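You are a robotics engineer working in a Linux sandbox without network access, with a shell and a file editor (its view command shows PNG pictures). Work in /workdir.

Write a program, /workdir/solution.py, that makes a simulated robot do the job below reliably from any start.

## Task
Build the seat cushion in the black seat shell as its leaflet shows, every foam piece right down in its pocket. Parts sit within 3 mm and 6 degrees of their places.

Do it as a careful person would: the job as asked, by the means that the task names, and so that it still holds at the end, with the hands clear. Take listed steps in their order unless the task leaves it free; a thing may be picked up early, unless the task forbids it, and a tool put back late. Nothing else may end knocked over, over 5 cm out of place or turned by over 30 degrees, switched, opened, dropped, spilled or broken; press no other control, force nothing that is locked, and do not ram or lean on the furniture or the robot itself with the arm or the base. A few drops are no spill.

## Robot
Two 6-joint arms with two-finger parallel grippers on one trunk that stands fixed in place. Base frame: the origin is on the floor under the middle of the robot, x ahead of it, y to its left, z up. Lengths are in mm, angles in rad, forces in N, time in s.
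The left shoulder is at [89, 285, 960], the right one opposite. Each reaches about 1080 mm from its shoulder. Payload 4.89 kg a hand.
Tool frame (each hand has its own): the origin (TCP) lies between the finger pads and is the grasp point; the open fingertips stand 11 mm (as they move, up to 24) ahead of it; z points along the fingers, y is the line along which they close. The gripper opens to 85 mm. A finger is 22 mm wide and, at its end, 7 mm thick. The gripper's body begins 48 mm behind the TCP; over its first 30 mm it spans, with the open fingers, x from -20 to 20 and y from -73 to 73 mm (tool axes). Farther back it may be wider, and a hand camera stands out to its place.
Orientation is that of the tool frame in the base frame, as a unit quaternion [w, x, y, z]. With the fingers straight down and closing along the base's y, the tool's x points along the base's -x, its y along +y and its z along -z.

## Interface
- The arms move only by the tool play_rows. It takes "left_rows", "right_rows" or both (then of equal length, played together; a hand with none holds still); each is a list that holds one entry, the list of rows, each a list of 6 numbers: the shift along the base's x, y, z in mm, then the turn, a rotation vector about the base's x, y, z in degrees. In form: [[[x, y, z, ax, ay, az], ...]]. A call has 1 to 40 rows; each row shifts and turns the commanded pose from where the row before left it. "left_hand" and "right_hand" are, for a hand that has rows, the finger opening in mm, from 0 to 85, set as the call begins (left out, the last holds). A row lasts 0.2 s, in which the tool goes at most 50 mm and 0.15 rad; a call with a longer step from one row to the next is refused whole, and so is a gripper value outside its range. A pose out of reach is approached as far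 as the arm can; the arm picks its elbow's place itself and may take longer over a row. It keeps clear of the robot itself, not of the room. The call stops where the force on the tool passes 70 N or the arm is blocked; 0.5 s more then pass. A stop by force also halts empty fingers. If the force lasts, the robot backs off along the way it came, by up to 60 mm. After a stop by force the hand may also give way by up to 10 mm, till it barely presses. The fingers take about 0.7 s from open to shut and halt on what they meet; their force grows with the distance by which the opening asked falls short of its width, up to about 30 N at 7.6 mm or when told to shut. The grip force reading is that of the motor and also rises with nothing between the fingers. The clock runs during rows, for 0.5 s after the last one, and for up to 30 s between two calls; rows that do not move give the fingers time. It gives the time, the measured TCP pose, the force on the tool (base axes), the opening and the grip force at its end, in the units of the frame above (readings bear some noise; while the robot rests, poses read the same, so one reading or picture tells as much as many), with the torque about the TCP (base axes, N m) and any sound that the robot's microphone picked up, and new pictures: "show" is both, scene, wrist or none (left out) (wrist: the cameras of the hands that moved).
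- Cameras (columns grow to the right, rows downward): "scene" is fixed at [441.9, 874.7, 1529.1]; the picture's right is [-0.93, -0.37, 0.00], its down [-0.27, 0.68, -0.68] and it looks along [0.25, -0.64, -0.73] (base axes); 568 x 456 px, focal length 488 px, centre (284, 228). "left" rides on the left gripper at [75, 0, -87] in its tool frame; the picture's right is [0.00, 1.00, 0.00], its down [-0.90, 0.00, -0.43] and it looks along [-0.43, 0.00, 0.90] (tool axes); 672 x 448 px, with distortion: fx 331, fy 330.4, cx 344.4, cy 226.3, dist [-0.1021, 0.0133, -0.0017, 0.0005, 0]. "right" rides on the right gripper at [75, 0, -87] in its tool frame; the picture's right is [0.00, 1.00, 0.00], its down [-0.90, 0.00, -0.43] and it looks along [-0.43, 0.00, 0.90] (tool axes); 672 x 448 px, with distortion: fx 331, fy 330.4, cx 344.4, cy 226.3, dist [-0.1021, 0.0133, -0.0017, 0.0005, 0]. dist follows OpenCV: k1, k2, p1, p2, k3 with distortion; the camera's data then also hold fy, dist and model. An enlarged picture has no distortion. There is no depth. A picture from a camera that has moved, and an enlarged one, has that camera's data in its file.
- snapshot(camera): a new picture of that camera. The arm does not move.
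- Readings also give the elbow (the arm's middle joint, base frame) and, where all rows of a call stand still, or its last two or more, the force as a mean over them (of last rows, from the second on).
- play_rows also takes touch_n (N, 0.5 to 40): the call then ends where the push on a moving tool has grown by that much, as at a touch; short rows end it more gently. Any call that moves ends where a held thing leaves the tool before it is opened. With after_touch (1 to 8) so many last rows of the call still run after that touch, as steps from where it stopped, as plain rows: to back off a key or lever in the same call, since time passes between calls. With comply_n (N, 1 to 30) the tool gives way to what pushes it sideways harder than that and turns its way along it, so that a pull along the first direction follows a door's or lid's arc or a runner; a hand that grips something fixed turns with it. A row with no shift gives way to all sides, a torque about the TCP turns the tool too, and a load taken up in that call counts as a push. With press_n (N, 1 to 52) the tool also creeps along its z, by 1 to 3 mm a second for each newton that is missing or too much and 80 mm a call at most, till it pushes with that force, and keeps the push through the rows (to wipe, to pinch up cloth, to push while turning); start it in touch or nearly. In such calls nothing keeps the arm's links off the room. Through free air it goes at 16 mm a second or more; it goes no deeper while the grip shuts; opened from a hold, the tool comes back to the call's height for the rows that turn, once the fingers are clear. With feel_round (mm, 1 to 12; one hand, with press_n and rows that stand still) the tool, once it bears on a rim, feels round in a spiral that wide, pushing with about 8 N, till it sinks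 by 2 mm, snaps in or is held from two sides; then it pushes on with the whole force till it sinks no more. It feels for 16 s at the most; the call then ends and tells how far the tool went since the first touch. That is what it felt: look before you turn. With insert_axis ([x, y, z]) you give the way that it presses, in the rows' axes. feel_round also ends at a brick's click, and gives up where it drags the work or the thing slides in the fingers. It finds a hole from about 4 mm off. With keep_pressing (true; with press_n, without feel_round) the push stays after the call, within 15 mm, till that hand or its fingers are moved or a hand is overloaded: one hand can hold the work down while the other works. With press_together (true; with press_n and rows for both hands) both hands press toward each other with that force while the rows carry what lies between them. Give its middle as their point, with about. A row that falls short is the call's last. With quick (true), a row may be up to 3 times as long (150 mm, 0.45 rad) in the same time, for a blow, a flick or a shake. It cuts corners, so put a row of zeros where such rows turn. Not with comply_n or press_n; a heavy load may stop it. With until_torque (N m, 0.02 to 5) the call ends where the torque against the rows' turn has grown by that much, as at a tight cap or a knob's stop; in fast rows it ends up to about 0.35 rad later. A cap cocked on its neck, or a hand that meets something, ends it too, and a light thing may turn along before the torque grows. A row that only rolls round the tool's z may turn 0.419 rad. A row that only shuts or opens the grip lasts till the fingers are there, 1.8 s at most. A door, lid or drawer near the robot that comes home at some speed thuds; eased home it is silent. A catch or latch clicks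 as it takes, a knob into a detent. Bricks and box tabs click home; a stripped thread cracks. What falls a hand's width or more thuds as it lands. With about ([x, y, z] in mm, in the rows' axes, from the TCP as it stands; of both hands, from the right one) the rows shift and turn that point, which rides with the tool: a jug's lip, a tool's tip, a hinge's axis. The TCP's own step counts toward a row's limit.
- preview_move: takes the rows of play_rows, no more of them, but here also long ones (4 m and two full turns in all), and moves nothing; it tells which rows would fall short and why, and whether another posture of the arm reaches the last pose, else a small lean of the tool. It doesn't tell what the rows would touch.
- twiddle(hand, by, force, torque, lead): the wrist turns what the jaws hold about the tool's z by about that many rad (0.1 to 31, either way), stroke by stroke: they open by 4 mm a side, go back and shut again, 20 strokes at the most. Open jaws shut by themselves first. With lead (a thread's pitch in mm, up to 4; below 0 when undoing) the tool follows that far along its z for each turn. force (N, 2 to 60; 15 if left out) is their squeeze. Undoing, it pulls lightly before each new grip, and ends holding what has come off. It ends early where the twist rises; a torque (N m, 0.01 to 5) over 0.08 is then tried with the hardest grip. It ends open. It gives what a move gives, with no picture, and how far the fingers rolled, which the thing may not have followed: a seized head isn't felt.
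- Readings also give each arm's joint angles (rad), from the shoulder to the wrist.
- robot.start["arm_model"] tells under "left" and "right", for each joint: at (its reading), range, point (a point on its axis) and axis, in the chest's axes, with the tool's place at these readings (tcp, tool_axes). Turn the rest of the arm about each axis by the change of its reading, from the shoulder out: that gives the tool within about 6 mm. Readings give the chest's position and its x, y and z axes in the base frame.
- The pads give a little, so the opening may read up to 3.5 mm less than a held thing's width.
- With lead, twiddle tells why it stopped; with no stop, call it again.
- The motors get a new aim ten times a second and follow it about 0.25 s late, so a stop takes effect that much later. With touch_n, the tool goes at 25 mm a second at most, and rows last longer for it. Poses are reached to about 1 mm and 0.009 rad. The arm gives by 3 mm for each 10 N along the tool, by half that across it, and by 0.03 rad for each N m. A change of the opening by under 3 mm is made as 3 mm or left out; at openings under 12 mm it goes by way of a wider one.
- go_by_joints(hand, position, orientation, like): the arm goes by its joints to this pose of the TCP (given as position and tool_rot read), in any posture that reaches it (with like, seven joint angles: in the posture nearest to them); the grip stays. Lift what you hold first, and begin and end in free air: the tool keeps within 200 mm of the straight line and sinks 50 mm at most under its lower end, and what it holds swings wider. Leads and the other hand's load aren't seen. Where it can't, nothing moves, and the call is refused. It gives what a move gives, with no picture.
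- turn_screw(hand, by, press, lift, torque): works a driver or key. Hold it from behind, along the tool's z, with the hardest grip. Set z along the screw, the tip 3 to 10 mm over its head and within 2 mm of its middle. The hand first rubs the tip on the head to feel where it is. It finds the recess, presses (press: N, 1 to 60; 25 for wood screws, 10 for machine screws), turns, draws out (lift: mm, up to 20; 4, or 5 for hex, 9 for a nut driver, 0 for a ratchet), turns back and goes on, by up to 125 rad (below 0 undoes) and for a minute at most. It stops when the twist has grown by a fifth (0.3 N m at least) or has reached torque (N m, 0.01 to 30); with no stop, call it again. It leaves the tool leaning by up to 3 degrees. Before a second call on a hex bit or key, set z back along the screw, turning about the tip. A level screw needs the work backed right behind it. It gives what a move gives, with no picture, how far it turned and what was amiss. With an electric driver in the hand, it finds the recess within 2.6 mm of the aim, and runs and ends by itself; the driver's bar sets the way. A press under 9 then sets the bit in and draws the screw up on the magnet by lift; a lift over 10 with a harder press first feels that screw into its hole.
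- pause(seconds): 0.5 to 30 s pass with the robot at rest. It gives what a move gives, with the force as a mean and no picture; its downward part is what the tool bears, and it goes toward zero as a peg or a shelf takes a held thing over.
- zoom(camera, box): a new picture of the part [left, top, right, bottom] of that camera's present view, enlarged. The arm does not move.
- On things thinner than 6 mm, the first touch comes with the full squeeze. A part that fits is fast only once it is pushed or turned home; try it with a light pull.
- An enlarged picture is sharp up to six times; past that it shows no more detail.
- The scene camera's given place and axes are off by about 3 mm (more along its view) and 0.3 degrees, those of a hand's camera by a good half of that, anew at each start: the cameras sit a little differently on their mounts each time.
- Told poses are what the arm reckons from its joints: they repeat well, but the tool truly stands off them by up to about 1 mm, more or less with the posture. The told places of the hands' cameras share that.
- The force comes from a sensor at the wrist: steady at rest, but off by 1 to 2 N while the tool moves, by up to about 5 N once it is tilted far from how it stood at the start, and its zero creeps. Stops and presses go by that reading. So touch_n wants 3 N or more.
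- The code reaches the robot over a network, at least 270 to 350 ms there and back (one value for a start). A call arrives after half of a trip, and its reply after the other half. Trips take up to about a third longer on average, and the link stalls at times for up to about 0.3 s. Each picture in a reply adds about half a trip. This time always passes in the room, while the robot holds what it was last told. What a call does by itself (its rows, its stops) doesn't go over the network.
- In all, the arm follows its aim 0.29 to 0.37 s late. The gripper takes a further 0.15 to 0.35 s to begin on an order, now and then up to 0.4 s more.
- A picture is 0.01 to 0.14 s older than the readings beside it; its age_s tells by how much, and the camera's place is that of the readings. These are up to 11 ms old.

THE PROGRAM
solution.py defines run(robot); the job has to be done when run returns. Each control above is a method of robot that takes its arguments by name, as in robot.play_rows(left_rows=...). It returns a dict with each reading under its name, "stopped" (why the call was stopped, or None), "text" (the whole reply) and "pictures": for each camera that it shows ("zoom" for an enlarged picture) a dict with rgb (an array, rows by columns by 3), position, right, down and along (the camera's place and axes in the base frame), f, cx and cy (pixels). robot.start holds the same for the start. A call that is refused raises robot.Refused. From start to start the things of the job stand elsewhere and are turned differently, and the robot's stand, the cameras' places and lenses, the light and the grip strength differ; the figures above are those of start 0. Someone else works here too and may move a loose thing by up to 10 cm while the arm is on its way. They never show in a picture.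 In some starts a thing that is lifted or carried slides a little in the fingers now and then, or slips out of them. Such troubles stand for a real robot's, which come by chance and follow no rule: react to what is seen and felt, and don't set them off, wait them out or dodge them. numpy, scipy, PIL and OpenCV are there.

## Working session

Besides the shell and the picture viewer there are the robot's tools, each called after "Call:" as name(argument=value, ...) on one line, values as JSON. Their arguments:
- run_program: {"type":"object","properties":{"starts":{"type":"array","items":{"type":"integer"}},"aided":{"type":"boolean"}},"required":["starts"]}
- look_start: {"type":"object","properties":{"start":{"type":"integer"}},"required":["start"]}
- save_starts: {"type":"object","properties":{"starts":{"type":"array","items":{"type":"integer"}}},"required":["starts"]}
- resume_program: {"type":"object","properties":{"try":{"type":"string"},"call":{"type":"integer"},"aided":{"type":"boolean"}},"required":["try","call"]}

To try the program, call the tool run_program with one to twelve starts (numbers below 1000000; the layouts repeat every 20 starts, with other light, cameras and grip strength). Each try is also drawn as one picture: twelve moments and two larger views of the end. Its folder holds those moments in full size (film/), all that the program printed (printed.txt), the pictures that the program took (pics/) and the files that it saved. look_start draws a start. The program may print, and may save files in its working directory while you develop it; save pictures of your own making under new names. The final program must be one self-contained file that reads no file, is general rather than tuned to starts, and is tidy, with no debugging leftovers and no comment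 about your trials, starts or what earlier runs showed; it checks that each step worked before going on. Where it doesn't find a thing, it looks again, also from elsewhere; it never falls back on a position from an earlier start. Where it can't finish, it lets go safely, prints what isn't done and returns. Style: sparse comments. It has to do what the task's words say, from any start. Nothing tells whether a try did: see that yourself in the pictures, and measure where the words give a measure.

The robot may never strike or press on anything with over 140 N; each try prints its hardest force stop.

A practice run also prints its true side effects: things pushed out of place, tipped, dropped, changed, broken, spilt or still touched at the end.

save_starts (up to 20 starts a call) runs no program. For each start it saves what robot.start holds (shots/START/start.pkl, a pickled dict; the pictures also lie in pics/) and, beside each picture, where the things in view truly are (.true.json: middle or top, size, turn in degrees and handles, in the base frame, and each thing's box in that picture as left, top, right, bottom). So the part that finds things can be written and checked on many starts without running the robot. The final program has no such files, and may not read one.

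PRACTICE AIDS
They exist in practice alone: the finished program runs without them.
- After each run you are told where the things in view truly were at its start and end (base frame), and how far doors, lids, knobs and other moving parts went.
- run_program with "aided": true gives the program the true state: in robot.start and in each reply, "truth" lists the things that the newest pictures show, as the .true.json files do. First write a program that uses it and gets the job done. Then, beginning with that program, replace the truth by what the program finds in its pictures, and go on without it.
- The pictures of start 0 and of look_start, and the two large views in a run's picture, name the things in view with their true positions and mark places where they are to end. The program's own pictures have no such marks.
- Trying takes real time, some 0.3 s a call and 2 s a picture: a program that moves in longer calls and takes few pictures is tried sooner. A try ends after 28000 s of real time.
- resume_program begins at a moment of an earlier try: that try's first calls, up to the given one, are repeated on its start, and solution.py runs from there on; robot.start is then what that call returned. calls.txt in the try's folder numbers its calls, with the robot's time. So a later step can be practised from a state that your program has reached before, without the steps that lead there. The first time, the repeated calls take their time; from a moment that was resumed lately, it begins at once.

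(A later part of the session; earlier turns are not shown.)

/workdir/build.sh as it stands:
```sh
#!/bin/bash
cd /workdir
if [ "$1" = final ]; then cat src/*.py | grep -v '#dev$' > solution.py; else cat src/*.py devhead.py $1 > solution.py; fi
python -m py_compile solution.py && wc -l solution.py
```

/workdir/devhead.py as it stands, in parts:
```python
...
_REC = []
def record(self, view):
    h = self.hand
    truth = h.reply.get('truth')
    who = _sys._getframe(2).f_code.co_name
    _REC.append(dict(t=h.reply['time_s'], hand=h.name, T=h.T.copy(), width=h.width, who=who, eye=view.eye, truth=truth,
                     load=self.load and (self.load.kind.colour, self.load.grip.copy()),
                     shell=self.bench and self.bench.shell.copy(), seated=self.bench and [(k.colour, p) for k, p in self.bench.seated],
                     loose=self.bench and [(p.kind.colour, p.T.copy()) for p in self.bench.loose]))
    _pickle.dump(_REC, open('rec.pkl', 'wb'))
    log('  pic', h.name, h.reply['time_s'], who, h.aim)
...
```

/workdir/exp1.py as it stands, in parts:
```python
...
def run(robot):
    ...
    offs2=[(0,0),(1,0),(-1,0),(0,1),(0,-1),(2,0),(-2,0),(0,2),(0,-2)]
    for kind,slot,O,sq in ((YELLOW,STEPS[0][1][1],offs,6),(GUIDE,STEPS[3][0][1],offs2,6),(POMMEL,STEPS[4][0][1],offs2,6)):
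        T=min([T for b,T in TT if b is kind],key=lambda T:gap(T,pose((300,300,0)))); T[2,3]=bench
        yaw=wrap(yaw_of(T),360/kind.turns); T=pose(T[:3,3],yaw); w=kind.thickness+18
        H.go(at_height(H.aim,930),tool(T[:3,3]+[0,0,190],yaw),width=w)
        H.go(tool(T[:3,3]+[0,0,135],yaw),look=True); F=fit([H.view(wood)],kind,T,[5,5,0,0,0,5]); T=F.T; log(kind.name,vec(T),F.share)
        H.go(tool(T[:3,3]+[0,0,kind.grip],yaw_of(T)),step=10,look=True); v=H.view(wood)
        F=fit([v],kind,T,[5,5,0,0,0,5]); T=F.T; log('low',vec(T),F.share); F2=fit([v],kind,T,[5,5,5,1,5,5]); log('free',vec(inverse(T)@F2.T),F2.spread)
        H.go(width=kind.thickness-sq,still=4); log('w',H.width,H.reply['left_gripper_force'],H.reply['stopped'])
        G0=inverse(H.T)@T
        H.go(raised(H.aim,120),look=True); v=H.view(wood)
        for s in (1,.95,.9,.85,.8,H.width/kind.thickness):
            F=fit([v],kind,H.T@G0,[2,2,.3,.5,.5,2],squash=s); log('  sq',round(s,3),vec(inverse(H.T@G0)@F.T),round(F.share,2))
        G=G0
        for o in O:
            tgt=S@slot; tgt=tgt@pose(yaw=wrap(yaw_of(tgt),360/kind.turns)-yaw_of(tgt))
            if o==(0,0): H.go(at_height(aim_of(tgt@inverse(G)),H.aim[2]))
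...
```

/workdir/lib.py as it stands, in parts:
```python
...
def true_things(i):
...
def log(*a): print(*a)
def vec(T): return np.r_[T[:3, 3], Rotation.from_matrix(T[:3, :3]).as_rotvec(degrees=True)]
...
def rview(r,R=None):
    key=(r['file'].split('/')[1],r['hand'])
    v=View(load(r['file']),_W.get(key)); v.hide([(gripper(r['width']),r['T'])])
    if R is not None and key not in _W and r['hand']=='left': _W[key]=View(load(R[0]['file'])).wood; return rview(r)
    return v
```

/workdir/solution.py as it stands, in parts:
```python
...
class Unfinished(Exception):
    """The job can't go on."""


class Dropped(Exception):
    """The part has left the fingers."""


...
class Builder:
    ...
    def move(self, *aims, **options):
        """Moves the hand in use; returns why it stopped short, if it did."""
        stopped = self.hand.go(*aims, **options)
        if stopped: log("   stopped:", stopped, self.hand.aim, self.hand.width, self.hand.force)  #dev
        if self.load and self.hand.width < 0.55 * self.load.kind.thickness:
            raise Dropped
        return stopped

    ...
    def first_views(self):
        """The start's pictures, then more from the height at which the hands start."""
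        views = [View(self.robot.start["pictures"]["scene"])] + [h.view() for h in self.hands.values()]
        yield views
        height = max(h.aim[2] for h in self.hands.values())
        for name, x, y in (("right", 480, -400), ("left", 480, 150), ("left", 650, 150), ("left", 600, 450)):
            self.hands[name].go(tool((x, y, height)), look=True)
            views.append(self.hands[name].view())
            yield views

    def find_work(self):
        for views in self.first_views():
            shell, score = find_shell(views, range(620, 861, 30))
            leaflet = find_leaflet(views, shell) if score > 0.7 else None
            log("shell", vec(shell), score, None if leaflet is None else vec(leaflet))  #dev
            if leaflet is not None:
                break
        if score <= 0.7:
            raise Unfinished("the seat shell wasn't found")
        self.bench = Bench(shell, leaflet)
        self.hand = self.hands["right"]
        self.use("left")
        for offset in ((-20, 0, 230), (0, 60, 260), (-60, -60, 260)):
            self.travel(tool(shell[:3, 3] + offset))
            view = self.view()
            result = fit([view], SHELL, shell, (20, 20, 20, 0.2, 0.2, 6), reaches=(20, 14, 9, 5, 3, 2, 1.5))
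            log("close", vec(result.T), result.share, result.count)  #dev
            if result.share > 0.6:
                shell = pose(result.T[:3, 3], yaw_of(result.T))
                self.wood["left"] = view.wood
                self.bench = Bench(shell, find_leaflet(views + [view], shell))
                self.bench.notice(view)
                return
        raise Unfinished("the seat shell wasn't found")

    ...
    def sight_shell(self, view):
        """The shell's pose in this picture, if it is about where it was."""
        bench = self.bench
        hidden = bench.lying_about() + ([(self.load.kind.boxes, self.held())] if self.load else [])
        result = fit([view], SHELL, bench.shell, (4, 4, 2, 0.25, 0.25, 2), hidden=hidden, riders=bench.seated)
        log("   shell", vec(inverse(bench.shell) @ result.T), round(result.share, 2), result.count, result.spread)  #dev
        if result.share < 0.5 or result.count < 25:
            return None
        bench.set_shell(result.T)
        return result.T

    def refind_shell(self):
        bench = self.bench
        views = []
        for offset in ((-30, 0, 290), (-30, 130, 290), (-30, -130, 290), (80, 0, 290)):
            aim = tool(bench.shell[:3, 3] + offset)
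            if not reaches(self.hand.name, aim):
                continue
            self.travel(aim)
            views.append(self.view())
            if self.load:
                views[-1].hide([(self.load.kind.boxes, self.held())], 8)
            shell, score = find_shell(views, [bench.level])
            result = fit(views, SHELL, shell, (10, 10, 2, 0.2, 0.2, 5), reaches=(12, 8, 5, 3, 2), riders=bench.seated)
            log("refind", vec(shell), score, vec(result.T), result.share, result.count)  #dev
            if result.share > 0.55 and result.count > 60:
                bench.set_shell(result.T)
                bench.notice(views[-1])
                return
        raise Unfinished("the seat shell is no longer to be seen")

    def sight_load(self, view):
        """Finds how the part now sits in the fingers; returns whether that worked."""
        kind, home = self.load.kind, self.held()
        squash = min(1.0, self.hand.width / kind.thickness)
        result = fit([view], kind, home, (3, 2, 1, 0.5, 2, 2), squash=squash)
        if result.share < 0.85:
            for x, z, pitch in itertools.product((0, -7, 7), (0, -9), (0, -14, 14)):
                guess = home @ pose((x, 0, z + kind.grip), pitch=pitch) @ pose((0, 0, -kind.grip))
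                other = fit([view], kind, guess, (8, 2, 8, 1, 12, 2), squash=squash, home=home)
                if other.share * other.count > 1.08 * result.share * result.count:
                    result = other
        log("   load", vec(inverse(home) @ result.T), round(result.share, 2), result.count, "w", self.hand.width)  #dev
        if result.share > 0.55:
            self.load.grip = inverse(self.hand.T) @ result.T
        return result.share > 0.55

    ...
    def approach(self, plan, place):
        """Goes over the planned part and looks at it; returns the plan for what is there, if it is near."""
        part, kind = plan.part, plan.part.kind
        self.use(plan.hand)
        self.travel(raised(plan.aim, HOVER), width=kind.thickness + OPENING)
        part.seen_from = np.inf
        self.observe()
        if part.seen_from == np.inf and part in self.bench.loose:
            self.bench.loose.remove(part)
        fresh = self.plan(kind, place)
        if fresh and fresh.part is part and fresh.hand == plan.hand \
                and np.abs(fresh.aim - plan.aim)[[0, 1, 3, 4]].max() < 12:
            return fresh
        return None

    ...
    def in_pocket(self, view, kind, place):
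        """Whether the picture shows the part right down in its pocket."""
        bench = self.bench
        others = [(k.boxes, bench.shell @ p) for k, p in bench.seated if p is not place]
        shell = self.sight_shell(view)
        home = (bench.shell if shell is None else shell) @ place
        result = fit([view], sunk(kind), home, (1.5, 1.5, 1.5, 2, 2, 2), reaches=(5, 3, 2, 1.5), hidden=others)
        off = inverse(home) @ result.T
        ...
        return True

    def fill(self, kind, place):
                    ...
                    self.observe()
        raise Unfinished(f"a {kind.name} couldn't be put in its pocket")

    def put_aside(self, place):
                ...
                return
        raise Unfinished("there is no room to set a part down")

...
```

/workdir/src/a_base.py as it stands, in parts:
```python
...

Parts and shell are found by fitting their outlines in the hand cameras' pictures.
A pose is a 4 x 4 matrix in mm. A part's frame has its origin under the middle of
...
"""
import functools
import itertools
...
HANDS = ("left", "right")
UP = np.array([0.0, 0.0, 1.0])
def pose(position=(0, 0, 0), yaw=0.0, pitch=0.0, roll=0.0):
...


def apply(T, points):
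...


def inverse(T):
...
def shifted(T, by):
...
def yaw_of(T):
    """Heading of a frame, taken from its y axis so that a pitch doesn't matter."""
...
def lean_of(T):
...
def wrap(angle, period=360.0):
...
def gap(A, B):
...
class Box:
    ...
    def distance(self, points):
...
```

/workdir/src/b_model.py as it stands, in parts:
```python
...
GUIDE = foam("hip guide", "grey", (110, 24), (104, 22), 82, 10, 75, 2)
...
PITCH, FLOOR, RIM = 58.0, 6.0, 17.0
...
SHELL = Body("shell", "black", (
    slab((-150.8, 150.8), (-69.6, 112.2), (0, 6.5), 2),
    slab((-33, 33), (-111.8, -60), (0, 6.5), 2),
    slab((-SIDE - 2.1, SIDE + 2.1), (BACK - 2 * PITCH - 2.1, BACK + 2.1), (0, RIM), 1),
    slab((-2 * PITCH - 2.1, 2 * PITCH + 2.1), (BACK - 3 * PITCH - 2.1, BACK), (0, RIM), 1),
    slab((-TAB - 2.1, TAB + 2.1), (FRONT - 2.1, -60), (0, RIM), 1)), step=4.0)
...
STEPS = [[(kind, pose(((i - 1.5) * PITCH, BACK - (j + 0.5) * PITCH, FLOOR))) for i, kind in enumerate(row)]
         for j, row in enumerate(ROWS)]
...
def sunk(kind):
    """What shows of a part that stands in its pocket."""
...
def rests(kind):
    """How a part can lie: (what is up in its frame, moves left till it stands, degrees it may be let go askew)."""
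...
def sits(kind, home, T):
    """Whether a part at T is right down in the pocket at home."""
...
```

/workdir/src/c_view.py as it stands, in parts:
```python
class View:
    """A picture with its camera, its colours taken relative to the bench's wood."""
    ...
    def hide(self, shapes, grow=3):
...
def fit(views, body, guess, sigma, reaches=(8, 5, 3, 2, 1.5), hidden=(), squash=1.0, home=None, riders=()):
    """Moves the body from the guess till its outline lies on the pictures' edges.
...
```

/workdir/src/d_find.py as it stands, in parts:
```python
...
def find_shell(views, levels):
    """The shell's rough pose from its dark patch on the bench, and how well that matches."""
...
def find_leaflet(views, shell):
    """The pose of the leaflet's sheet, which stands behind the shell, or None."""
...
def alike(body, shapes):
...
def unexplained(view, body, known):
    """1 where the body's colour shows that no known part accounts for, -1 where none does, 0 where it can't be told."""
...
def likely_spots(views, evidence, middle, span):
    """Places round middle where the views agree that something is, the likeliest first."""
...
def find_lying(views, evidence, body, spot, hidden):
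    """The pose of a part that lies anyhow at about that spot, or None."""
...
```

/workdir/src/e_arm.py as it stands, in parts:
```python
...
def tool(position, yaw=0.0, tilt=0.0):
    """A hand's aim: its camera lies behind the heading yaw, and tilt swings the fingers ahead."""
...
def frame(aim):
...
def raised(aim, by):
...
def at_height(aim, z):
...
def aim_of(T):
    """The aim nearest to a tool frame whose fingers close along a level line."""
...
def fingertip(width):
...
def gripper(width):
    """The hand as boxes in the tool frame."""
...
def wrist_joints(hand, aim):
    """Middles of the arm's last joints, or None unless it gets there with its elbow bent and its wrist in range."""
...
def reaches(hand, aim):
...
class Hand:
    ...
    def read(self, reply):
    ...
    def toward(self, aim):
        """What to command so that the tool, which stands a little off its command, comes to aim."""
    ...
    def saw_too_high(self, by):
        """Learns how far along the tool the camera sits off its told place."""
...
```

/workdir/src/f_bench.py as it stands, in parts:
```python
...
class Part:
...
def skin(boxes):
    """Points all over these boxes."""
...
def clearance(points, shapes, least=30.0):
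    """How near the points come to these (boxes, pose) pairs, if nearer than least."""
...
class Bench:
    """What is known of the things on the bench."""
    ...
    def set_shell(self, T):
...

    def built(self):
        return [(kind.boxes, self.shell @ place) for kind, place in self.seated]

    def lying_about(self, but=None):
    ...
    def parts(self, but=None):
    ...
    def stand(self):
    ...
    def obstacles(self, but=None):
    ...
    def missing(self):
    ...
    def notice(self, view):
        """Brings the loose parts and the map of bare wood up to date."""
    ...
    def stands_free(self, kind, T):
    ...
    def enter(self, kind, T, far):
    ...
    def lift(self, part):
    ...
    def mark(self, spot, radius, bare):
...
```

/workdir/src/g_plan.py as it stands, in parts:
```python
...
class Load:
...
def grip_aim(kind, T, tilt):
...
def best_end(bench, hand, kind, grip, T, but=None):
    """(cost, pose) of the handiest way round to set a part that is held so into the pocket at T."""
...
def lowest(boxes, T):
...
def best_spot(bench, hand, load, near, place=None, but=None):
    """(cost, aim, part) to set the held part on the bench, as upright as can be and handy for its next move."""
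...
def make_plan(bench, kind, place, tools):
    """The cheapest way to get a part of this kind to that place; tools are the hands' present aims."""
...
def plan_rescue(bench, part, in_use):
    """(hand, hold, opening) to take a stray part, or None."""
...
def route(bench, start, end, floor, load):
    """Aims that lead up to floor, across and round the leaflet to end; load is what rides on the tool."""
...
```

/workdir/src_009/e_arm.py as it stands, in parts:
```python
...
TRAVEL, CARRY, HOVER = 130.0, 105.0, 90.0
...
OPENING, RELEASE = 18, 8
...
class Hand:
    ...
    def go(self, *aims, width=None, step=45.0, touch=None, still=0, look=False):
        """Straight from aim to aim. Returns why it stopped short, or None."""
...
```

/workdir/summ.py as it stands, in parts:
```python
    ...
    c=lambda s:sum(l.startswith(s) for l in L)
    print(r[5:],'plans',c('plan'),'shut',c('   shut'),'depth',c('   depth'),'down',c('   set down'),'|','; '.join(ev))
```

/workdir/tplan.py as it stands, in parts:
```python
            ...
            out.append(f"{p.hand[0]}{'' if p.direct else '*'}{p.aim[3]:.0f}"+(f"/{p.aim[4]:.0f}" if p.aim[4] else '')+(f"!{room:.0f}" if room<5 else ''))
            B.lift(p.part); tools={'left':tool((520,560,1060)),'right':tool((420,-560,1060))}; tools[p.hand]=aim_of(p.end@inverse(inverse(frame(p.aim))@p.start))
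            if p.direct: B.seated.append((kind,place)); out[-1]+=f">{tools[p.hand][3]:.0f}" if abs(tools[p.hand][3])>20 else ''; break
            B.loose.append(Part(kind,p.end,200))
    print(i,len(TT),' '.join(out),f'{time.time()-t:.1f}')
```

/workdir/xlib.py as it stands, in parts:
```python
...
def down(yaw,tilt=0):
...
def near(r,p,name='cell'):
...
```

```bash
cd /workdir && cat > src/h_job.py <<'E'
# Places round the shell from which the bench is searched.
NEAR_RING = ((-70, 240), (130, 240), (130, 0), (130, -240), (-70, -240), (-130, 0))
WIDE_RING = ((-130, 130), (30, 380), (220, 330), (30, 130), (30, -130), (220, -330), (30, -400), (-130, -130))


class Unfinished(Exception):
    """The job can't go on."""


class Dropped(Exception):
    """The part has left the fingers."""


class Builder:
    def __init__(self, robot):
        self.robot = robot
        self.hands = {name: Hand(robot, name) for name in HANDS}
        self.hand = self.hands["left"]
        self.bench = None
        self.load = None

    # Moving and looking

    def held(self):
        return self.hand.T @ self.load.grip

    def move(self, *aims, **options):
        """Moves the hand in use; returns why it stopped short, if it did."""
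        stopped = self.hand.go(*aims, **options)
        if stopped: log("   stopped:", stopped, self.hand.aim, self.hand.width, self.hand.force)  #dev
        if self.load and self.hand.width < 0.55 * self.load.width:
            raise Dropped
        return stopped

    def travel(self, aim, width=None, look=True):
        """Goes over everything on the bench to the aim or, if that is low, to above it."""
        hand, top = self.hand, self.bench.top()
        floor, riding, step = top + TRAVEL, skin(gripper(85)), 45
        if self.load:
            carried = apply(self.load.grip, skin(self.load.kind.boxes))
            hang = min((carried @ frame(a)[2, :3]).min() for a in np.linspace(hand.aim, aim, 5))
            floor, riding = max(floor, top + CARRY - hang), np.vstack([riding, carried])
            step = 30 if self.load.kind.turns == 4 else 20
        elif hand.aim[2] < floor - 15:
            self.move(at_height(hand.aim, floor), step=20)
        aim = at_height(aim, max(aim[2], floor))
        for _ in range(3):
            if not self.move(*route(self.bench, hand.aim, aim, floor, riding), width=width, step=step, look=look):
                return True
        return False

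    def park(self):
        side = 1 if self.hand.name == "left" else -1
        self.travel(tool((470 + side * 50, side * 560, self.bench.level + 330)), look=False)

    def use(self, name):
        if self.hand.name != name:
            self.park()
            self.hand = self.hands[name]

    def view(self):
        view = self.hand.view()
        record(self, view)  #dev
        return view

    def observe(self):
        view = self.view()
        if self.load:
            view.hide([(self.load.kind.boxes, self.held())], 8)
        self.bench.notice(view)
        return view

    def looks(self, spot, offsets):
        """Yields the view from each (x, y, z, yaw) off the spot, or from as near there as a hand gets."""
        for *offset, yaw in offsets:
            names = sorted(HANDS, key=lambda name: name != self.hand.name)[:1 if self.load else 2]
            for back, name in itertools.product(range(0, 201, 50), names):
                aim = tool(spot + offset - np.array([back, 0, 0]), yaw)
                if reaches(name, aim) and clearance(apply(frame(aim), skin(gripper(85))), self.bench.stand()) > 25:
                    self.use(name)
                    self.travel(aim, width=None if self.load else 85)
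                    yield self.observe()
                    break

    # Finding the things

    def first_views(self):
        """The start's pictures, then more from the height at which the hands start."""
        views = [View(self.robot.start["pictures"]["scene"])] + [h.view() for h in self.hands.values()]
        yield views
        height = max(h.aim[2] for h in self.hands.values())
        for name, x, y in (("right", 480, -400), ("left", 480, 150), ("left", 650, 150), ("left", 600, 450)):
            self.hands[name].go(tool((x, y, height)), look=True)
            views.append(self.hands[name].view())
            yield views

    def find_work(self):
        for views in self.first_views():
            shell, score = find_shell(views, range(620, 861, 30))
            leaflet = find_leaflet(views, shell) if score > 0.7 else None
            log("shell", vec(shell), score, None if leaflet is None else vec(leaflet))  #dev
            if leaflet is not None:
                break
        if score <= 0.7:
            raise Unfinished("the seat shell wasn't found")
        self.bench = Bench(shell, leaflet)
        self.hand = self.hands["right"]
        self.use("left")
        for offset in ((-20, 0, 230), (0, 60, 260), (-60, -60, 260)):
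            self.travel(tool(shell[:3, 3] + offset))
            view = self.view()
            result = fit([view], SHELL, shell, (20, 20, 20, 0.2, 0.2, 6), reaches=(20, 14, 9, 5, 3, 2, 1.5))
            log("close", vec(result.T), result.share, result.count)  #dev
            if result.share > 0.68:
                break
        else:
            raise Unfinished("the seat shell wasn't found")
        shell = pose(result.T[:3, 3], yaw_of(result.T))
        shell[2, 3] = self.feel_level(shell)
        self.hand.wood = view.wood
        self.hand.saw_too_high(result.T[2, 3] - shell[2, 3])
        view.eye[2] -= self.hand.mount_error
        self.bench = Bench(shell, find_leaflet(views + [view], shell))
        self.bench.notice(view)

    def feel_level(self, shell):
        """The bench's height, from a light touch on the floor of an empty pocket."""
        pocket = shell @ STEPS[1][1][1]
        aim = tool(pocket[:3, 3] + fingertip(0) * UP, wrap(yaw_of(shell), 90))
        self.travel(aim, width=0, look=False)
        self.move(raised(aim, 30), step=20)
        touched = self.move(raised(aim, -10), step=2, touch=4)
        off = self.hand.T[2, 3] - aim[2]
        log("level", shell[2, 3], shell[2, 3] + off, self.hand.force)  #dev
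        self.move(raised(aim, 40), step=10)
        return shell[2, 3] + (off if touched and abs(off) < 9 else 0)

    def survey(self, ring, done):
        views = []
        for view in self.looks(self.bench.shell[:3, 3], [(x, y, 260, 0) for x, y in ring]):
            views.append(view)
            if done():
                break
        log("loose", [(p.kind.colour, p.T[:2, 3].round().tolist(), round(p.seen_from)) for p in self.bench.loose], [k.name for k in self.bench.missing()])  #dev
        return views

    def examine(self, kind, spot):
        """Looks from several sides for a part that has fallen or lies askew at about that spot."""
        bench = self.bench
        log("!examine", kind.colour, spot[:3])  #dev
        spot, before = np.array([*spot[:2], bench.level]), list(bench.loose)
        views = list(self.looks(spot, ((-60, 130, 200, 0), (50, 0, 200, 0), (-60, -130, 200, 0), (-40, 0, 200, 0))))
        if views:
            self.sight_shell(views[-1])
        bench.loose = [p for p in bench.loose if p in before or p.kind is not kind or gap(p.T, pose(spot)) > 130]
        for kind in [kind] + [k for k in bench.missing() if k is not kind] if views else ():
            evidence = [unexplained(view, kind, bench.parts()) for view in views]
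            for seed in itertools.islice(filter(bench.may_hold_a_part, likely_spots(views, evidence, spot, 200)), 2):
                T = find_lying(views, evidence, kind, seed, alike(kind, bench.parts()))
                if T is not None and bench.stands_free(kind, T):
                    bench.enter(kind, T, 300)
                elif T is not None:
                    bench.loose.append(Part(kind, T, 300, stray=True))
                if T is not None and kind not in bench.missing():
                    break

    def search(self, kind):
        """Looks all over the bench for a part of this kind, standing or not; returns whether it found one."""
        bench = self.bench

        def found():
            return any(part.kind is kind for part in bench.loose)

        views = self.survey(NEAR_RING + WIDE_RING, found)
        if not found():
            spots = likely_spots(views, [unexplained(v, kind, bench.parts()) for v in views], bench.shell[:3, 3], 600)
            for spot in itertools.islice(filter(bench.may_hold_a_part, spots), 4):
                self.examine(kind, spot)
                if found():
                    break
        return found()

    def sight_shell(self, view, least=0.68):
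        """The shell's pose in this picture, if it is about where it was."""
        bench = self.bench
        hidden = bench.lying_about() + ([(self.load.kind.boxes, self.held())] if self.load else [])
        result = fit([view], SHELL, bench.shell, (4, 4, 3, 0.25, 0.25, 2), hidden=hidden, riders=bench.seated)
        log("   shell", vec(inverse(bench.shell) @ result.T), round(result.share, 2), result.count, result.spread[:3])  #dev
        if result.share < least or result.count < 60 or result.spread[:3].max() > 0.7:
            return None
        bench.set_shell(result.T)
        self.hand.saw_too_high(result.T[2, 3] - bench.level)
        return result.T

    def refind_shell(self):
        bench, views = self.bench, []
        offsets = ((-30, 0, 290, 0), (-30, 130, 290, 0), (-30, -130, 290, 0), (80, 0, 290, 0))
        for view in self.looks(bench.shell[:3, 3], offsets):
            views.append(view)
            for guess in (bench.shell, find_shell(views, [bench.level])[0]):
                result = fit(views, SHELL, guess, (10, 10, 3, 0.2, 0.2, 5), reaches=(12, 8, 5, 3, 2, 1.5),
                             hidden=bench.lying_about(), riders=bench.seated)
                log("refind", vec(guess), vec(result.T), result.share, result.count)  #dev
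                if result.share > 0.68 and result.count > 100:
                    bench.set_shell(result.T)
                    return
        raise Unfinished("the seat shell is no longer to be seen")

    def sight_load(self, view):
        """Finds how the part now sits in the fingers; returns whether that worked."""
        kind, home = self.load.kind, self.hand.T @ self.load.first_grip
        options = dict(reaches=(5, 3, 2, 1.5), squash=min(1.0, self.hand.width / kind.thickness), home=home)
        results = [fit([view], kind, guess, (1.5, 1.5, 6, 0.5, 0.6, 1.5), **options)
                   for guess in (self.held(), home, shifted(home, -7 * UP), shifted(home, -14 * UP))]
        result = max(results, key=lambda r: r.share * r.count)
        log("   load", vec(inverse(home) @ result.T), round(result.share, 2), result.count, "w", self.hand.width)  #dev
        if result.share > 0.55:
            self.load.grip = inverse(self.hand.T) @ result.T
        return result.share > 0.55

    def in_pocket(self, view, shell, kind, place):
        """Whether the picture shows the part right down in its pocket."""
        others = [(k.boxes, shell @ p) for k, p in self.bench.seated if p is not place]
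        home = shell @ place
        nearer = [(b, T) for b, T in others if b is kind.boxes or gap(T, pose(view.eye)) < gap(home, pose(view.eye))]
        result = fit([view], sunk(kind), home, (1.5, 1.5, 3, 3, 3, 2), reaches=(5, 3, 2, 1.5), hidden=nearer)
        good = result.share > 0.7 and result.count > 30 and sits(kind, home, result.T)
        log("   seat", kind.colour, vec(inverse(home) @ result.T), round(result.share, 2), result.count, good)  #dev
        return good

    def confirm(self, kind, place, *at_hand):
        """Looks at a filled pocket, if need be from more sides; a part that isn't right down becomes a stray."""
        bench = self.bench
        spot = apply(bench.shell @ place, [0, 0, kind.height])
        for view in itertools.chain(at_hand, self.looks(spot, [(0, 0, 100, yaw) for yaw in (-50, 50)])):
            shell = self.sight_shell(view)
            if shell is not None and self.in_pocket(view, shell, kind, place):
                return True
        bench.seated = [seat for seat in bench.seated if seat[1] is not place]
        self.refind_shell()
        self.examine(kind, apply(bench.shell, place[:3, 3]))
        return False

    # Handling one part

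    def plan(self, kind, place):
        return make_plan(self.bench, kind, place, {name: hand.aim for name, hand in self.hands.items()})

    def approach(self, plan, place):
        """Goes over the planned part and looks at it; returns the plan for what is there, if it is near."""
        part, kind = plan.part, plan.part.kind
        self.use(plan.hand)
        if not self.travel(raised(plan.aim, HOVER), width=kind.thickness + OPENING):
            self.bench.failed.append((plan.hand, plan.aim))
            return None
        part.seen_from = np.inf
        self.observe()
        if part.seen_from == np.inf and part in self.bench.loose:
            self.look_again(part)
        fresh = self.plan(kind, place)
        if fresh and fresh.part is part and fresh.hand == plan.hand \
                and np.abs(fresh.aim - plan.aim)[[0, 1, 3, 4]].max() < 12:
            return fresh
        return None

    def look_again(self, part):
        self.bench.loose.remove(part)
        self.examine(part.kind, apply(part.T, part.kind.middle))

    def shut(self, part, load, opening):
        """Shuts the fingers; returns whether the part is between them."""
        self.move(width=0, still=5)
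        self.move(still=1)
        log("   shut", self.hand.width, self.hand.reply[self.hand.name + "_gripper_force"])  #dev
        if 0.55 * load.width < self.hand.width < load.width + 3:
            self.bench.lift(part)
            self.load = load
        else:
            self.move(width=opening, still=5)
        return self.load is not None

    def pick(self, plan):
        """Takes the standing part under the hand; returns whether it is in the fingers."""
        hand, part, kind, aim = self.hand, plan.part, plan.part.kind, plan.aim
        self.move(raised(aim, kind.height - kind.grip + 45), step=15)
        if not self.move(aim, step=5, touch=6, look=True):
            result = fit([self.view()], kind, plan.start, (5, 5, 3, 0, 0, 5))
            log("   low", vec(inverse(plan.start) @ result.T), round(result.share, 2), result.count)  #dev
            if result.share > 0.55 and gap(result.T, plan.start) < 8:
                centred = grip_aim(kind, result.T, aim[4])
                centred[2:4] = aim[2], aim[3] + wrap(centred[3] - aim[3])
                self.move(hand.toward(centred), step=3, still=1)
                x, _, z = apply(inverse(hand.T), result.T[:3, 3])
                load = Load(kind, pose((x, 0, z), pitch=aim[4] - 180), kind.thickness)
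                if self.shut(part, load, kind.thickness + OPENING):
                    return True
        self.move(raised(hand.aim, HOVER), step=20, look=True)
        self.observe()
        if part in self.bench.loose and gap(part.T, plan.start) < 8:
            self.bench.failed.append((hand.name, aim))
            self.look_again(part)
        return False

    def rescue(self, part):
        """Takes a stray part to a free place on the bench, standing or a move nearer to that."""
        bench, kind = self.bench, part.kind
        way = plan_rescue(bench, part, self.hand.name)
        log("!rescue", kind.colour, "lean", lean_of(part.T), way and (way[0], way[1].aim, way[1].moves, way[1].load.width, way[2]))  #dev
        if way is None:
            return self.look_again(part)
        name, hold, opening = way
        self.use(name)
        hand, aim = self.hand, hold.aim.copy()
        bench.failed.append((name, hold.aim))
        self.travel(raised(aim, HOVER), width=opening)
        result = fit([self.view()], kind, part.T, (3, 3, 3, 1, 1, 1), hidden=alike(kind, bench.parts(part)))
        log("   hover", result.T[:3, 3] - part.T[:3, 3], result.share, result.count)  #dev
        if result.share > 0.4:
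            across = frame(aim)[:3, 1]
            aim[:3] += across * (across @ (apply(result.T, kind.middle) - apply(part.T, kind.middle)))
            if opening < hold.load.width + 6:
                # With so little room, one finger is to slide down the rounded top and not to land on the foot.
                aim[:3] -= 1.5 * part.T[:3, 2]
            if self.move(hand.toward(aim), step=4, touch=5):
                self.move(raised(hand.aim, 3), step=2)
            if hand.T[2, 3] < aim[2] + 10 and self.shut(part, hold.load, opening):
                self.move(raised(hand.aim, 30), step=5)
                return self.put_aside()
        self.move(raised(hand.aim, 40), step=10)
        self.look_again(part)

    def let_go(self, extra):
        load, self.load = self.load, None
        self.move(width=load.width + extra, still=6)
        self.move(raised(self.hand.aim, 30), step=10)
        self.move(raised(self.hand.aim, HOVER - 30), step=20, look=True)

    def set_down(self, aim, part):
        """Lowers the held part to the bench and lets it go; returns whether it got down."""
        bench, spot = self.bench, apply(part.T, part.kind.middle)
        if self.travel(aim):
            self.observe()
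            if clearance(apply(part.T, skin(part.kind.boxes)), bench.parts()) > 5:
                self.move(raised(aim, -8), step=4, touch=4)
        log("   set down", self.hand.T[2, 3] - aim[2], aim, part.stray)  #dev
        if np.linalg.norm(self.hand.T[:3, 3] - aim[:3]) > 16:
            bench.failed.append((self.hand.name, aim))
            bench.mark(spot, 30, False)
            return False
        self.let_go(OPENING)
        bench.loose.append(part)
        if part.stray:
            self.look_again(part)
        else:
            self.observe()
        return True

    def put_aside(self, place=None):
        for pocket in (place, place, None, None):
            _, aim, part = best_spot(self.bench, self.hand.name, self.load, self.held()[:3, 3], pocket)
            if aim is not None and self.set_down(aim, part):
                return
        raise Unfinished("there is no room to set a part down")

    def aim_for(self, end):
        aim = aim_of(pose(end[:3, 3], yaw_of(end)) @ inverse(self.load.grip))
        aim[3] = self.hand.aim[3] + wrap(aim[3] - self.hand.aim[3])
        return aim

    def insert(self, place):
        """Lowers the held part into its pocket and lets it go there; returns whether it went right down."""
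        bench, hand, kind = self.bench, self.hand, self.load.kind
        for _ in range(3):
            cost, end = best_end(bench, hand.name, kind, self.load.grip, bench.shell @ place)
            turned = inverse(bench.shell) @ end
            if cost == np.inf or not self.travel(aim_of(end @ inverse(self.load.grip))):
                return False
            view = self.view()
            if not self.sight_load(view):
                return False
            shell = self.sight_shell(view)
            if shell is not None:
                break
            self.refind_shell()
        else:
            return False
        aim = self.aim_for(shell @ turned)
        self.move(at_height(aim, hand.aim[2] - 8))
        for nudge in ((0, 0), (0, 0), (1.8, 0), (-1.8, 0), (0, 1.8), (0, -1.8)):
            if self.move(raised(aim, RIM - FLOOR + 6), step=5, touch=6, look=True):
                self.move(raised(hand.aim, 6), step=3, look=True)
            view = self.view()
            shell = self.sight_shell(view, 0.45) if self.sight_load(view) else None
            if shell is None:
                return False
            aim = self.aim_for(shell @ turned @ pose((*nudge, 0)))
            if hand.T[2, 3] > aim[2] + 35:
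                return False
            command = hand.toward(aim)
            self.move(raised(command, RIM - FLOOR + 4), step=3, still=1)
            self.move(raised(command, -6), step=2, touch=6)
            log("   depth", aim_of(hand.T) - aim, hand.force)  #dev
            if hand.T[2, 3] < aim[2] + 4.5:
                self.let_go(RELEASE)
                return True
        return False

    # The job

    def advance(self, kind, place):
        """Does the next thing toward filling this pocket."""
        bench = self.bench
        for part in [p for p in bench.loose if p.stray]:
            if part.kind is not kind or not sits(kind, bench.shell @ place, part.T):
                return self.rescue(part)
            bench.lift(part)
            return bench.seated.append((kind, place))
        plan = self.plan(kind, place)
        log("plan", kind.name, plan and (plan.hand, plan.aim, plan.direct, round(plan.cost, 2)))  #dev
        if plan is None:
            hemmed_in = [p for p in bench.loose if p.kind is kind]
            if hemmed_in:
                hemmed_in[0].stray = True
            elif not (self.search(kind) or self.search(kind)):
                raise Unfinished(f"no {kind.name} was found")
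            return
        plan = self.approach(plan, place)
        if plan and self.pick(plan):
            if plan.direct and self.insert(place):
                bench.seated.append((kind, place))
                self.confirm(kind, place, self.view())
            else:
                self.put_aside(place)

    def fill(self, kind, place):
        for _ in range(24):
            if self.bench.filled(place):
                return
            try:
                self.advance(kind, place)
            except Dropped:
                fallen, self.load = self.load.kind, None
                log("DROPPED", fallen.name, self.hand.aim)  #dev
                self.examine(fallen, self.hand.aim)
        if not self.bench.filled(place):
            raise Unfinished(f"a {kind.name} couldn't be put in its pocket")

    def check(self):
        """Looks the whole cushion over; returns whether every part is right down."""
        bench, doubtful = self.bench, list(self.bench.seated)
        for view in self.looks(bench.shell[:3, 3], ((-20, 0, 200, 0), (-20, 0, 200, 60), (-20, 0, 200, -60))):
            shell = self.sight_shell(view)
            doubtful = [seat for seat in doubtful if shell is None or not self.in_pocket(view, shell, *seat)]
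            if not doubtful:
                break
        log("!doubtful", len(doubtful))  #dev
        return all(self.confirm(*seat) for seat in doubtful)

    def build(self):
        self.find_work()
        self.survey(NEAR_RING, lambda: not self.bench.missing())
        for _ in range(4):
            for kind, place in itertools.chain(*STEPS):
                self.fill(kind, place)
            if self.check():
                return
        raise Unfinished("not every part stays in its pocket")

    def stand_clear(self):
        """Sets down what is still held and lifts the hand away."""
        with contextlib.suppress(Unfinished, Dropped):
            if self.load:
                self.put_aside()
        if self.load:
            load, self.load = self.load, None
            self.move(at_height(self.hand.aim, self.bench.level + 30), step=4, touch=4)
            self.move(width=load.width + RELEASE, still=6)
        if self.bench:
            self.move(at_height(self.hand.aim, max(self.hand.aim[2], self.bench.level + 260)), step=25)


def run(robot):
    builder = Builder(robot)
    try:
        builder.build()
    except (Unfinished, robot.Refused) as trouble:
        empty = [kind.name for kind, place in itertools.chain(*STEPS)
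                 if not (builder.bench and builder.bench.filled(place))]
        print(f"Not done: {trouble}. Not in their pockets: {', '.join(empty) or 'none known'}.")
    with contextlib.suppress(robot.Refused):
        builder.stand_clear()
E
python - <<'E'
def sub(f,a,b):
    s=open(f).read(); assert a in s,(f,a); open(f,'w').write(s.replace(a,b))
sub('src/a_base.py','import functools','import contextlib\nimport functools')
sub('src/f_bench.py','''    def built(self):''','''    def filled(self, place):
        return any(p is place for _, p in self.seated)

    def built(self):''')
sub('devhead.py','eye=view.eye,','eye=view.eye - h.mount_error * h.T[:3, 2], err=h.mount_error,')
sub('lib.py',"v.hide([(gripper(r['width']),r['T'])])","v.eye+=r.get('err',0)*r['T'][:3,2]; v.hide([(gripper(r['width']),r['T'])])")
sub('tplan.py',"tools[p.hand]=aim_of(p.end@inverse(inverse(frame(p.aim))@p.start))","""G=inverse(frame(p.aim))@p.start
            if p.direct: tools[p.hand]=aim_of(best_end(B,p.hand,kind,G,B.shell@place)[1]@inverse(G))
            else: _,tools[p.hand],NP=best_spot(B,p.hand,Load(kind,G,kind.thickness),p.start[:3,3],place)""")
sub('tplan.py',"B.loose.append(Part(kind,p.end,200))","B.loose.append(NP)")
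E
./build.sh && time python tplan.py
```

```text
1706 solution.py
0 16 l42 l-5 l1 l-10 l-2 r*-30 l0 l-45 l-12 l43 l-41 l*-44/10 l0 l*-21/20 l-0 l-86 r-74 r41>-90 2.4
1 16 l4 l-6 l-29 l-18 l-22 l38 l19 l25 l-12 l-44 l-7 l17 l4 l-76 r-0>-90 2.7
2 16 l-23 l7 l6 l-13 l9 l27 l29 l8 l10 l14 l-36 l-85 l57 r-77 r30>-90 2.8
3 16 l-33 l39 l-9 l-37 l2 l-16 l-11 l-8 l14 l-28 l*20/10 l0 r*2/30 r-0 l15 r-32 r-69>-90 2.8
4 16 l-7 l30 l-13 l-35 l-3 r-21 l-1 l17 l-7 l-9 l-39 r73 r-26 r67 r42>83 3.5
5 16 l29 l35 r-9 l27 l-15 l-39 l17 l32 l72 l-36 l-43 r-1 r10 r-86 r-38>-89 3.1
6 16 l2 l3 l17 l-8 l-22 l19 l-19 l-6 l12 l35 l-2 l-43 r-41 r80 r-73>89 3.2
7 16 l-16 l-39 l35 l18 l29 l*-24/10 l0 l4 l10 l41 l38 l40 l77 l-0>-83 r-16>-83 r*68 l-0 3.2
8 16 l41 l-6 l-28 l17 l11 l-31 l-38 l1 l32 l-35 l14 r-4 l-27 l-67 r-8>83 2.5
9 16 l-20 l29 l4 l41 l21 l-9 l35 l-25 l-0 l-31 l23 r36 l2 r36 r-86>-89 2.7
10 16 l-18 l-4 l22 l32 l-19 r-32 l-3 l-9 l-32 l-3 l12 r-6 r-54 r71 r-26>-90 3.5
11 16 l-14 l-5 l41 l-34 l25 l-4 l-35 l28 l-40 l-88 l-25 l35 l-32 l29 l21>-90 2.7
12 16 l12 l4 l-2 l43 l-5 l9 l19 l25 l-4 l42 l23 l31 l-20 r9 r18>-89 2.6
13 16 l-20 l-6 l-48 l-21 l17 l2 l37 l-38 l13 l41 l-41 l72 l2>77 l-1>77 l100 2.9
14 16 l-20 l-36 l19 l17 l1 l-36 l15 l4 l-22 l18 r9 l-3 l20 l63 r40>-90 2.9
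15 16 l-8 l7 l17 l25 l11 l-30 l-6 l-6 l10 l25 l-22 l20 l-0 r64 l-90>-90 3.1
16 16 l10 l27 l-14 l-6 l-37 r44 l18 l5 l16 l42 l11 l-75 l-57 l82 r-0>83 3.6
17 16 l1 l-15 l22 l18 l19 l-25 l22 l20 l4 l-24 l10 l18 l58 r6 r-49>-90 2.5
18 16 l-9 l16 l21 l25 l-28 l-3 l4 l-42 l-14 l38 l27 l-13 l8 l48 l-38>-90 2.8
19 16 l-9 l-41 l21 l-2 l-7 l18 l-17 l-20 l8 l20 l-2 l-85 l23>89 l77>89 l77 3.4
real	1m8.474s
user	1m8.224s
sys	0m0.191s
```

```bash
cd /workdir && cat > tresc.py <<'E'
from lib import *
import pickle,time,sys
from multiprocessing import Pool
def job(i):
    s=pickle.load(open(f'shots/{i}/start.pkl','rb')); TT=true_things(i); S0=[T for b,T in TT if b is SHELL][0]
    class R: start=s
    V=[View(s['pictures']['scene'])]+[Hand(R,h).view() for h in HANDS]; L=find_leaflet(V,S0); rng=np.random.default_rng(i+int(sys.argv[1])); lines=[]
    for case in range(4):
        B=Bench(S0,L); B.loose=[Part(b,T,300) for b,T in TT if b is not SHELL]; B.trodden=[p.T[:2,3] for p in B.loose]
        B.bare[:]=np.min([b.distance(apply(inverse(S0),B.grid+[0,0,3])) for b in SHELL.boxes],0)>0
        n=(rng.integers(12),rng.integers(12),12+rng.integers(2),14)[case]; seq=sum(STEPS,[])
        for j,(kind,place) in enumerate(seq[:n+1]):
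            c=[p for p in B.loose if p.kind is kind]; p=c[rng.integers(len(c))]; B.lift(p)
            if j<n: B.seated.append((kind,place))
        rs=rests(kind); up,mv,_=rs[1] if case==1 and i%2 else rs[4+rng.integers(2)] if kind is GUIDE else rs[2+rng.integers(4)]
        for _ in range(200):
            T=np.eye(4); T[:3,:3]=(Rotation.from_euler('z',rng.uniform(0,6.3))*Rotation.align_vectors([UP],[up])[0]).as_matrix()
            spot=p.T[:3,3]+rng.uniform(0,1)*(apply(S0,place[:3,3])-p.T[:3,3])+[*rng.normal(0,15,2),0]
            T[:3,3]=[*(spot-apply(T,kind.middle))[:2],740-lowest(kind.boxes,T)]
            if clearance(apply(T,skin(kind.boxes)),B.obstacles())>0: break
        part=Part(kind,T,300,True); B.loose.append(part); out=f'{i} {kind.colour} m{mv} at {spot[:2].round()} top {T[:2,2].round(1)}:'; t=time.time(); hand='left'
        for k in range(6):
            w=plan_rescue(B,part,hand)
            if w is None: out+=' NONE'; break
            hand,h,o=w; c,aim,new=best_spot(B,hand,h.load,part.T[:3,3],but=part); B.lift(part); B.loose.append(new); part=new
            out+=f' {hand[0]}({h.aim[3]:.0f},{h.aim[4]:.0f},w{h.load.width}+{o-h.load.width})>({aim[3]:.0f},{aim[4]:.0f})m{h.moves}'
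            if not new.stray: break
        lines.append(out+f' {time.time()-t:.0f}s')
    return lines
if __name__=='__main__':
    for l in Pool(2).imap(job,range(int(sys.argv[2]),int(sys.argv[3]))): print('\n'.join(l),flush=True)
E
OMP_NUM_THREADS=1 timeout 550 python tresc.py 0 0 10
```

```text
0 green m1 at [736. -86.] top [0.4 0.9]: l(63,0,w36+30)>(0,0)m1 l(-0,-60,w36+30)>(0,33)m0 5s
0 blue m1 at [834. 405.] top [ 0.4 -0.9]: l(116,40,w36+30)>(-30,-55)m0 2s
0 grey m2 at [803.  -7.] top [-0.7 -0.7]: r(132,40,w82+3)>(-90,-50)m1 l(0,-50,w22+30)>(0,30)m0 13s
0 orange m1 at [688.  20.] top [ 1. -0.]: l(-1,0,w46+30)>(0,0)m1 r(0,-50,w46+30)>(0,37)m0 4s
1 yellow m1 at [727. 202.] top [-0.2  0.9]: l(-75,30,w52+10)>(-60,-59)m0 2s
1 green m2 at [577. 335.] top [-0.  0.]: l(20,-40,w52+30)>(0,12)m1 l(-0,-50,w36+30)>(0,33)m0 8s
1 grey m2 at [440.  77.] top [-0.9 -0.5]: l(-60,40,w82+3)>(0,-50)m1 l(90,40,w22+30)>(0,-40)m0 14s
1 orange m1 at [ 825. -160.] top [0.5 0.9]: r(62,0,w46+30)>(0,0)m1 r(0,-50,w46+30)>(0,37)m0 4s
2 green m1 at [539. 373.] top [-0.3  0.9]: l(-70,40,w36+30)>(0,-53)m0 2s
2 blue m1 at [719. 334.] top [0.9 0.2]: l(10,0,w36+30)>(0,0)m1 l(-0,-50,w36+30)>(0,35)m0 3s
2 grey m2 at [559. -81.] top [-0.8  0.6]: l(53,40,w82+3)>(0,-50)m1 l(-90,40,w22+30)>(0,-40)m0 13s
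2 orange m1 at [ 662. -163.] top [-0.5  0.9]: l(-59,40,w32+30)>(0,-48)m0 3s
3 blue m1 at [882. 507.] top [-1.   0.1]: l(-7,40,w36+30)>(0,-55)m0 1s
3 green m2 at [847. 373.] top [0. 0.]: l(-19,40,w52+30)>(0,-12)m1 l(0,40,w36+30)>(0,-53)m0 7s
3 grey m2 at [667. -93.] top [-0.4 -0.9]: l(-24,40,w82+3)>(0,-50)m1 l(90,40,w22+30)>(0,-40)m0 13s
3 orange m1 at [757. -66.] top [0.8 0.6]: l(37,0,w46+30)>(0,-0)m1 r(-0,-60,w46+30)>(0,27)m0 4s
4 green m1 at [456. -84.] top [ 1.  -0.1]: l(-5,-60,w36+30)>(0,33)m0 1s
4 yellow m1 at [594. 345.] top [-0.5 -0.8]: l(60,30,w36+30)>(0,-59)m0 1s
4 grey m2 at [ 435. -110.] top [-0.2 -1. ]: l(-14,40,w82+3)>(0,-50)m1 l(90,40,w22+30)>(0,-40)m0 14s
4 orange m1 at [ 483. -121.] top [0.9 0.4]: l(23,0,w32+30)>(0,0)m1 r(0,-50,w32+30)>(0,38)m0 6s
5 green m1 at [673. 501.] top [-0.8  0.5]: l(-33,40,w36+30)>(0,-53)m0 2s
5 green m2 at [396. -90.] top [-0.  0.]: l(35,-60,w52+30)>(-30,17)m1 r(150,30,w36+30)>(0,-53)m0 7s
5 grey m2 at [ 594. -187.] top [ 1.  -0.3]: r(75,-60,w82+3)>(0,30)m1 r(90,20,w22+30)>(0,-60)m0 14s
5 orange m1 at [ 371. -196.] top [ 0.3 -0.9]: r(-72,-60,w32+30)>(0,28)m0 3s
6 yellow m1 at [ 631. -135.] top [0.7 0.7]: l(-136,40,w36+30)>(30,-59)m0 2s
6 green m1 at [329. -29.] top [0.7 0.7]: l(43,-50,w36+30)>(0,33)m0 2s
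6 grey m2 at [ 610. -136.] top [ 0.4 -0.9]: l(-158,40,w82+3)>(0,-50)m1 l(-90,40,w22+30)>(0,-40)m0 15s
6 orange m1 at [ 661. -144.] top [-0.5  0.8]: l(-57,0,w46+30)>(0,0)m1 l(0,40,w46+30)>(60,-47)m0 4s
7 green m1 at [534.  41.] top [-1.  -0.2]: l(11,40,w36+30)>(0,-53)m0 2s
7 blue m2 at [530. 505.] top [-0. -0.]: l(16,-60,w52+30)>(0,15)m1 l(0,-50,w36+30)>(0,35)m0 4s
7 grey m2 at [ 562. -104.] top [-0.9  0.3]: l(70,-60,w82+3)>(0,30)m1 l(-90,40,w22+30)>(0,-30)m0 14s
7 orange m1 at [838. -27.] top [-1.  0.]: l(-2,40,w46+30)>(0,-47)m0 1s
8 green m1 at [592. 105.] top [-0.7  0.7]: l(-46,40,w36+30)>(0,-53)m0 3s
8 green m1 at [871. 482.] top [-0.2 -1. ]: l(81,40,w36+30)>(0,-53)m0 2s
8 grey m2 at [ 589. -110.] top [-0.1 -1. ]: l(-3,40,w82+3)>(0,-50)m1 l(90,40,w22+30)>(0,-40)m0 13s
8 orange m1 at [841. -69.] top [-1.   0.3]: r(-16,0,w46+30)>(0,0)m1 r(0,40,w46+30)>(-60,-47)m0 4s
9 yellow m1 at [642. -14.] top [-0.9  0.3]: l(-15,40,w36+10)>(0,-59)m0 2s
9 yellow m2 at [605. -14.] top [-0. -0.]: l(32,40,w52+30)>(0,-6)m1 l(-0,40,w36+30)>(0,-59)m0 9s
9 grey m2 at [ 690. -166.] top [ 1.  -0.2]: r(81,40,w82+3)>(-30,-50)m1 r(60,40,w22+30)>(-60,-40)m0 16s
9 orange m1 at [717. -74.] top [ 0.9 -0.3]: r(160,40,w46+30)>(-60,-47)m0 2s
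```

```bash
cd /workdir && cat > harness.py <<'E'
import zlib as _zlib
_insert, _init = Builder.insert, Builder.__init__
def _new_init(self, robot):
    _init(self, robot)
    self._rng = np.random.default_rng(_zlib.crc32(robot.start['pictures']['scene']['rgb'].tobytes())); self._done = set()
def _faulty(self, place):
    rng, kind, hand = self._rng, self.load.kind, self.hand
    first = id(place) not in self._done; self._done.add(id(place))
    if not first or rng.random() > (P_CELL if kind.turns == 4 else P_TALL):
        return _insert(self, place)
    end = best_end(self.bench, hand.name, kind, self.load.grip, self.bench.shell @ place)[1]
    aim = aim_of(end @ inverse(self.load.grip))
    if rng.random() < P_ASKEW:
        a = rng.integers(4) * np.pi / 2; aim[:2] += 7 * np.array([np.cos(a), np.sin(a)])
        log('!FAULT askew', kind.colour)
        self.travel(aim, look=False); self.move(raised(aim, 25), step=15); self.move(raised(aim, -3), step=3, touch=5); self.let_go(RELEASE)
        return True
    k = rng.uniform(0.25, 1.0); mid = hand.aim + k * (aim - hand.aim); way = (aim - hand.aim) * [1, 1, 0, 0, 0]
    tilt = rng.choice([0, 1, 1]) * rng.uniform(20, 60) * rng.choice([-1, 0.66])
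    mid[4] = tilt if reaches(hand.name, raised(mid, 120) + [0, 0, 0, 0, tilt]) and clearance(wrist_joints(hand.name, raised(mid, 120) + [0, 0, 0, 0, tilt]), self.bench.stand(), 80) > 70 else abs(tilt) * .66
    log('!FAULT drop', kind.colour, round(k, 2), round(mid[4]))
    self.travel(mid, look=False)
    hand.go(hand.aim + way / np.linalg.norm(way) * rng.uniform(0, 70), width=70, step=18, still=3)
    hand.go(width=0, still=4)
    raise Dropped
Builder.insert, Builder.__init__ = _faulty, _new_init
def _build(self):
    self.find_work(); self.survey(NEAR_RING, lambda: not self.bench.missing())
    seq = list(itertools.chain(*STEPS))
    for _ in range(2):
        for k in SUBSET: self.fill(*seq[k])
        if self.check(): return
Builder.build = _build
E
cat > h1.py <<'E'
P_CELL, P_TALL, P_ASKEW, SUBSET = 1, 1, 0.2, [0, 1, 12, 14]
E
./build.sh "harness.py h1.py"
```

```text
1740 solution.py
```

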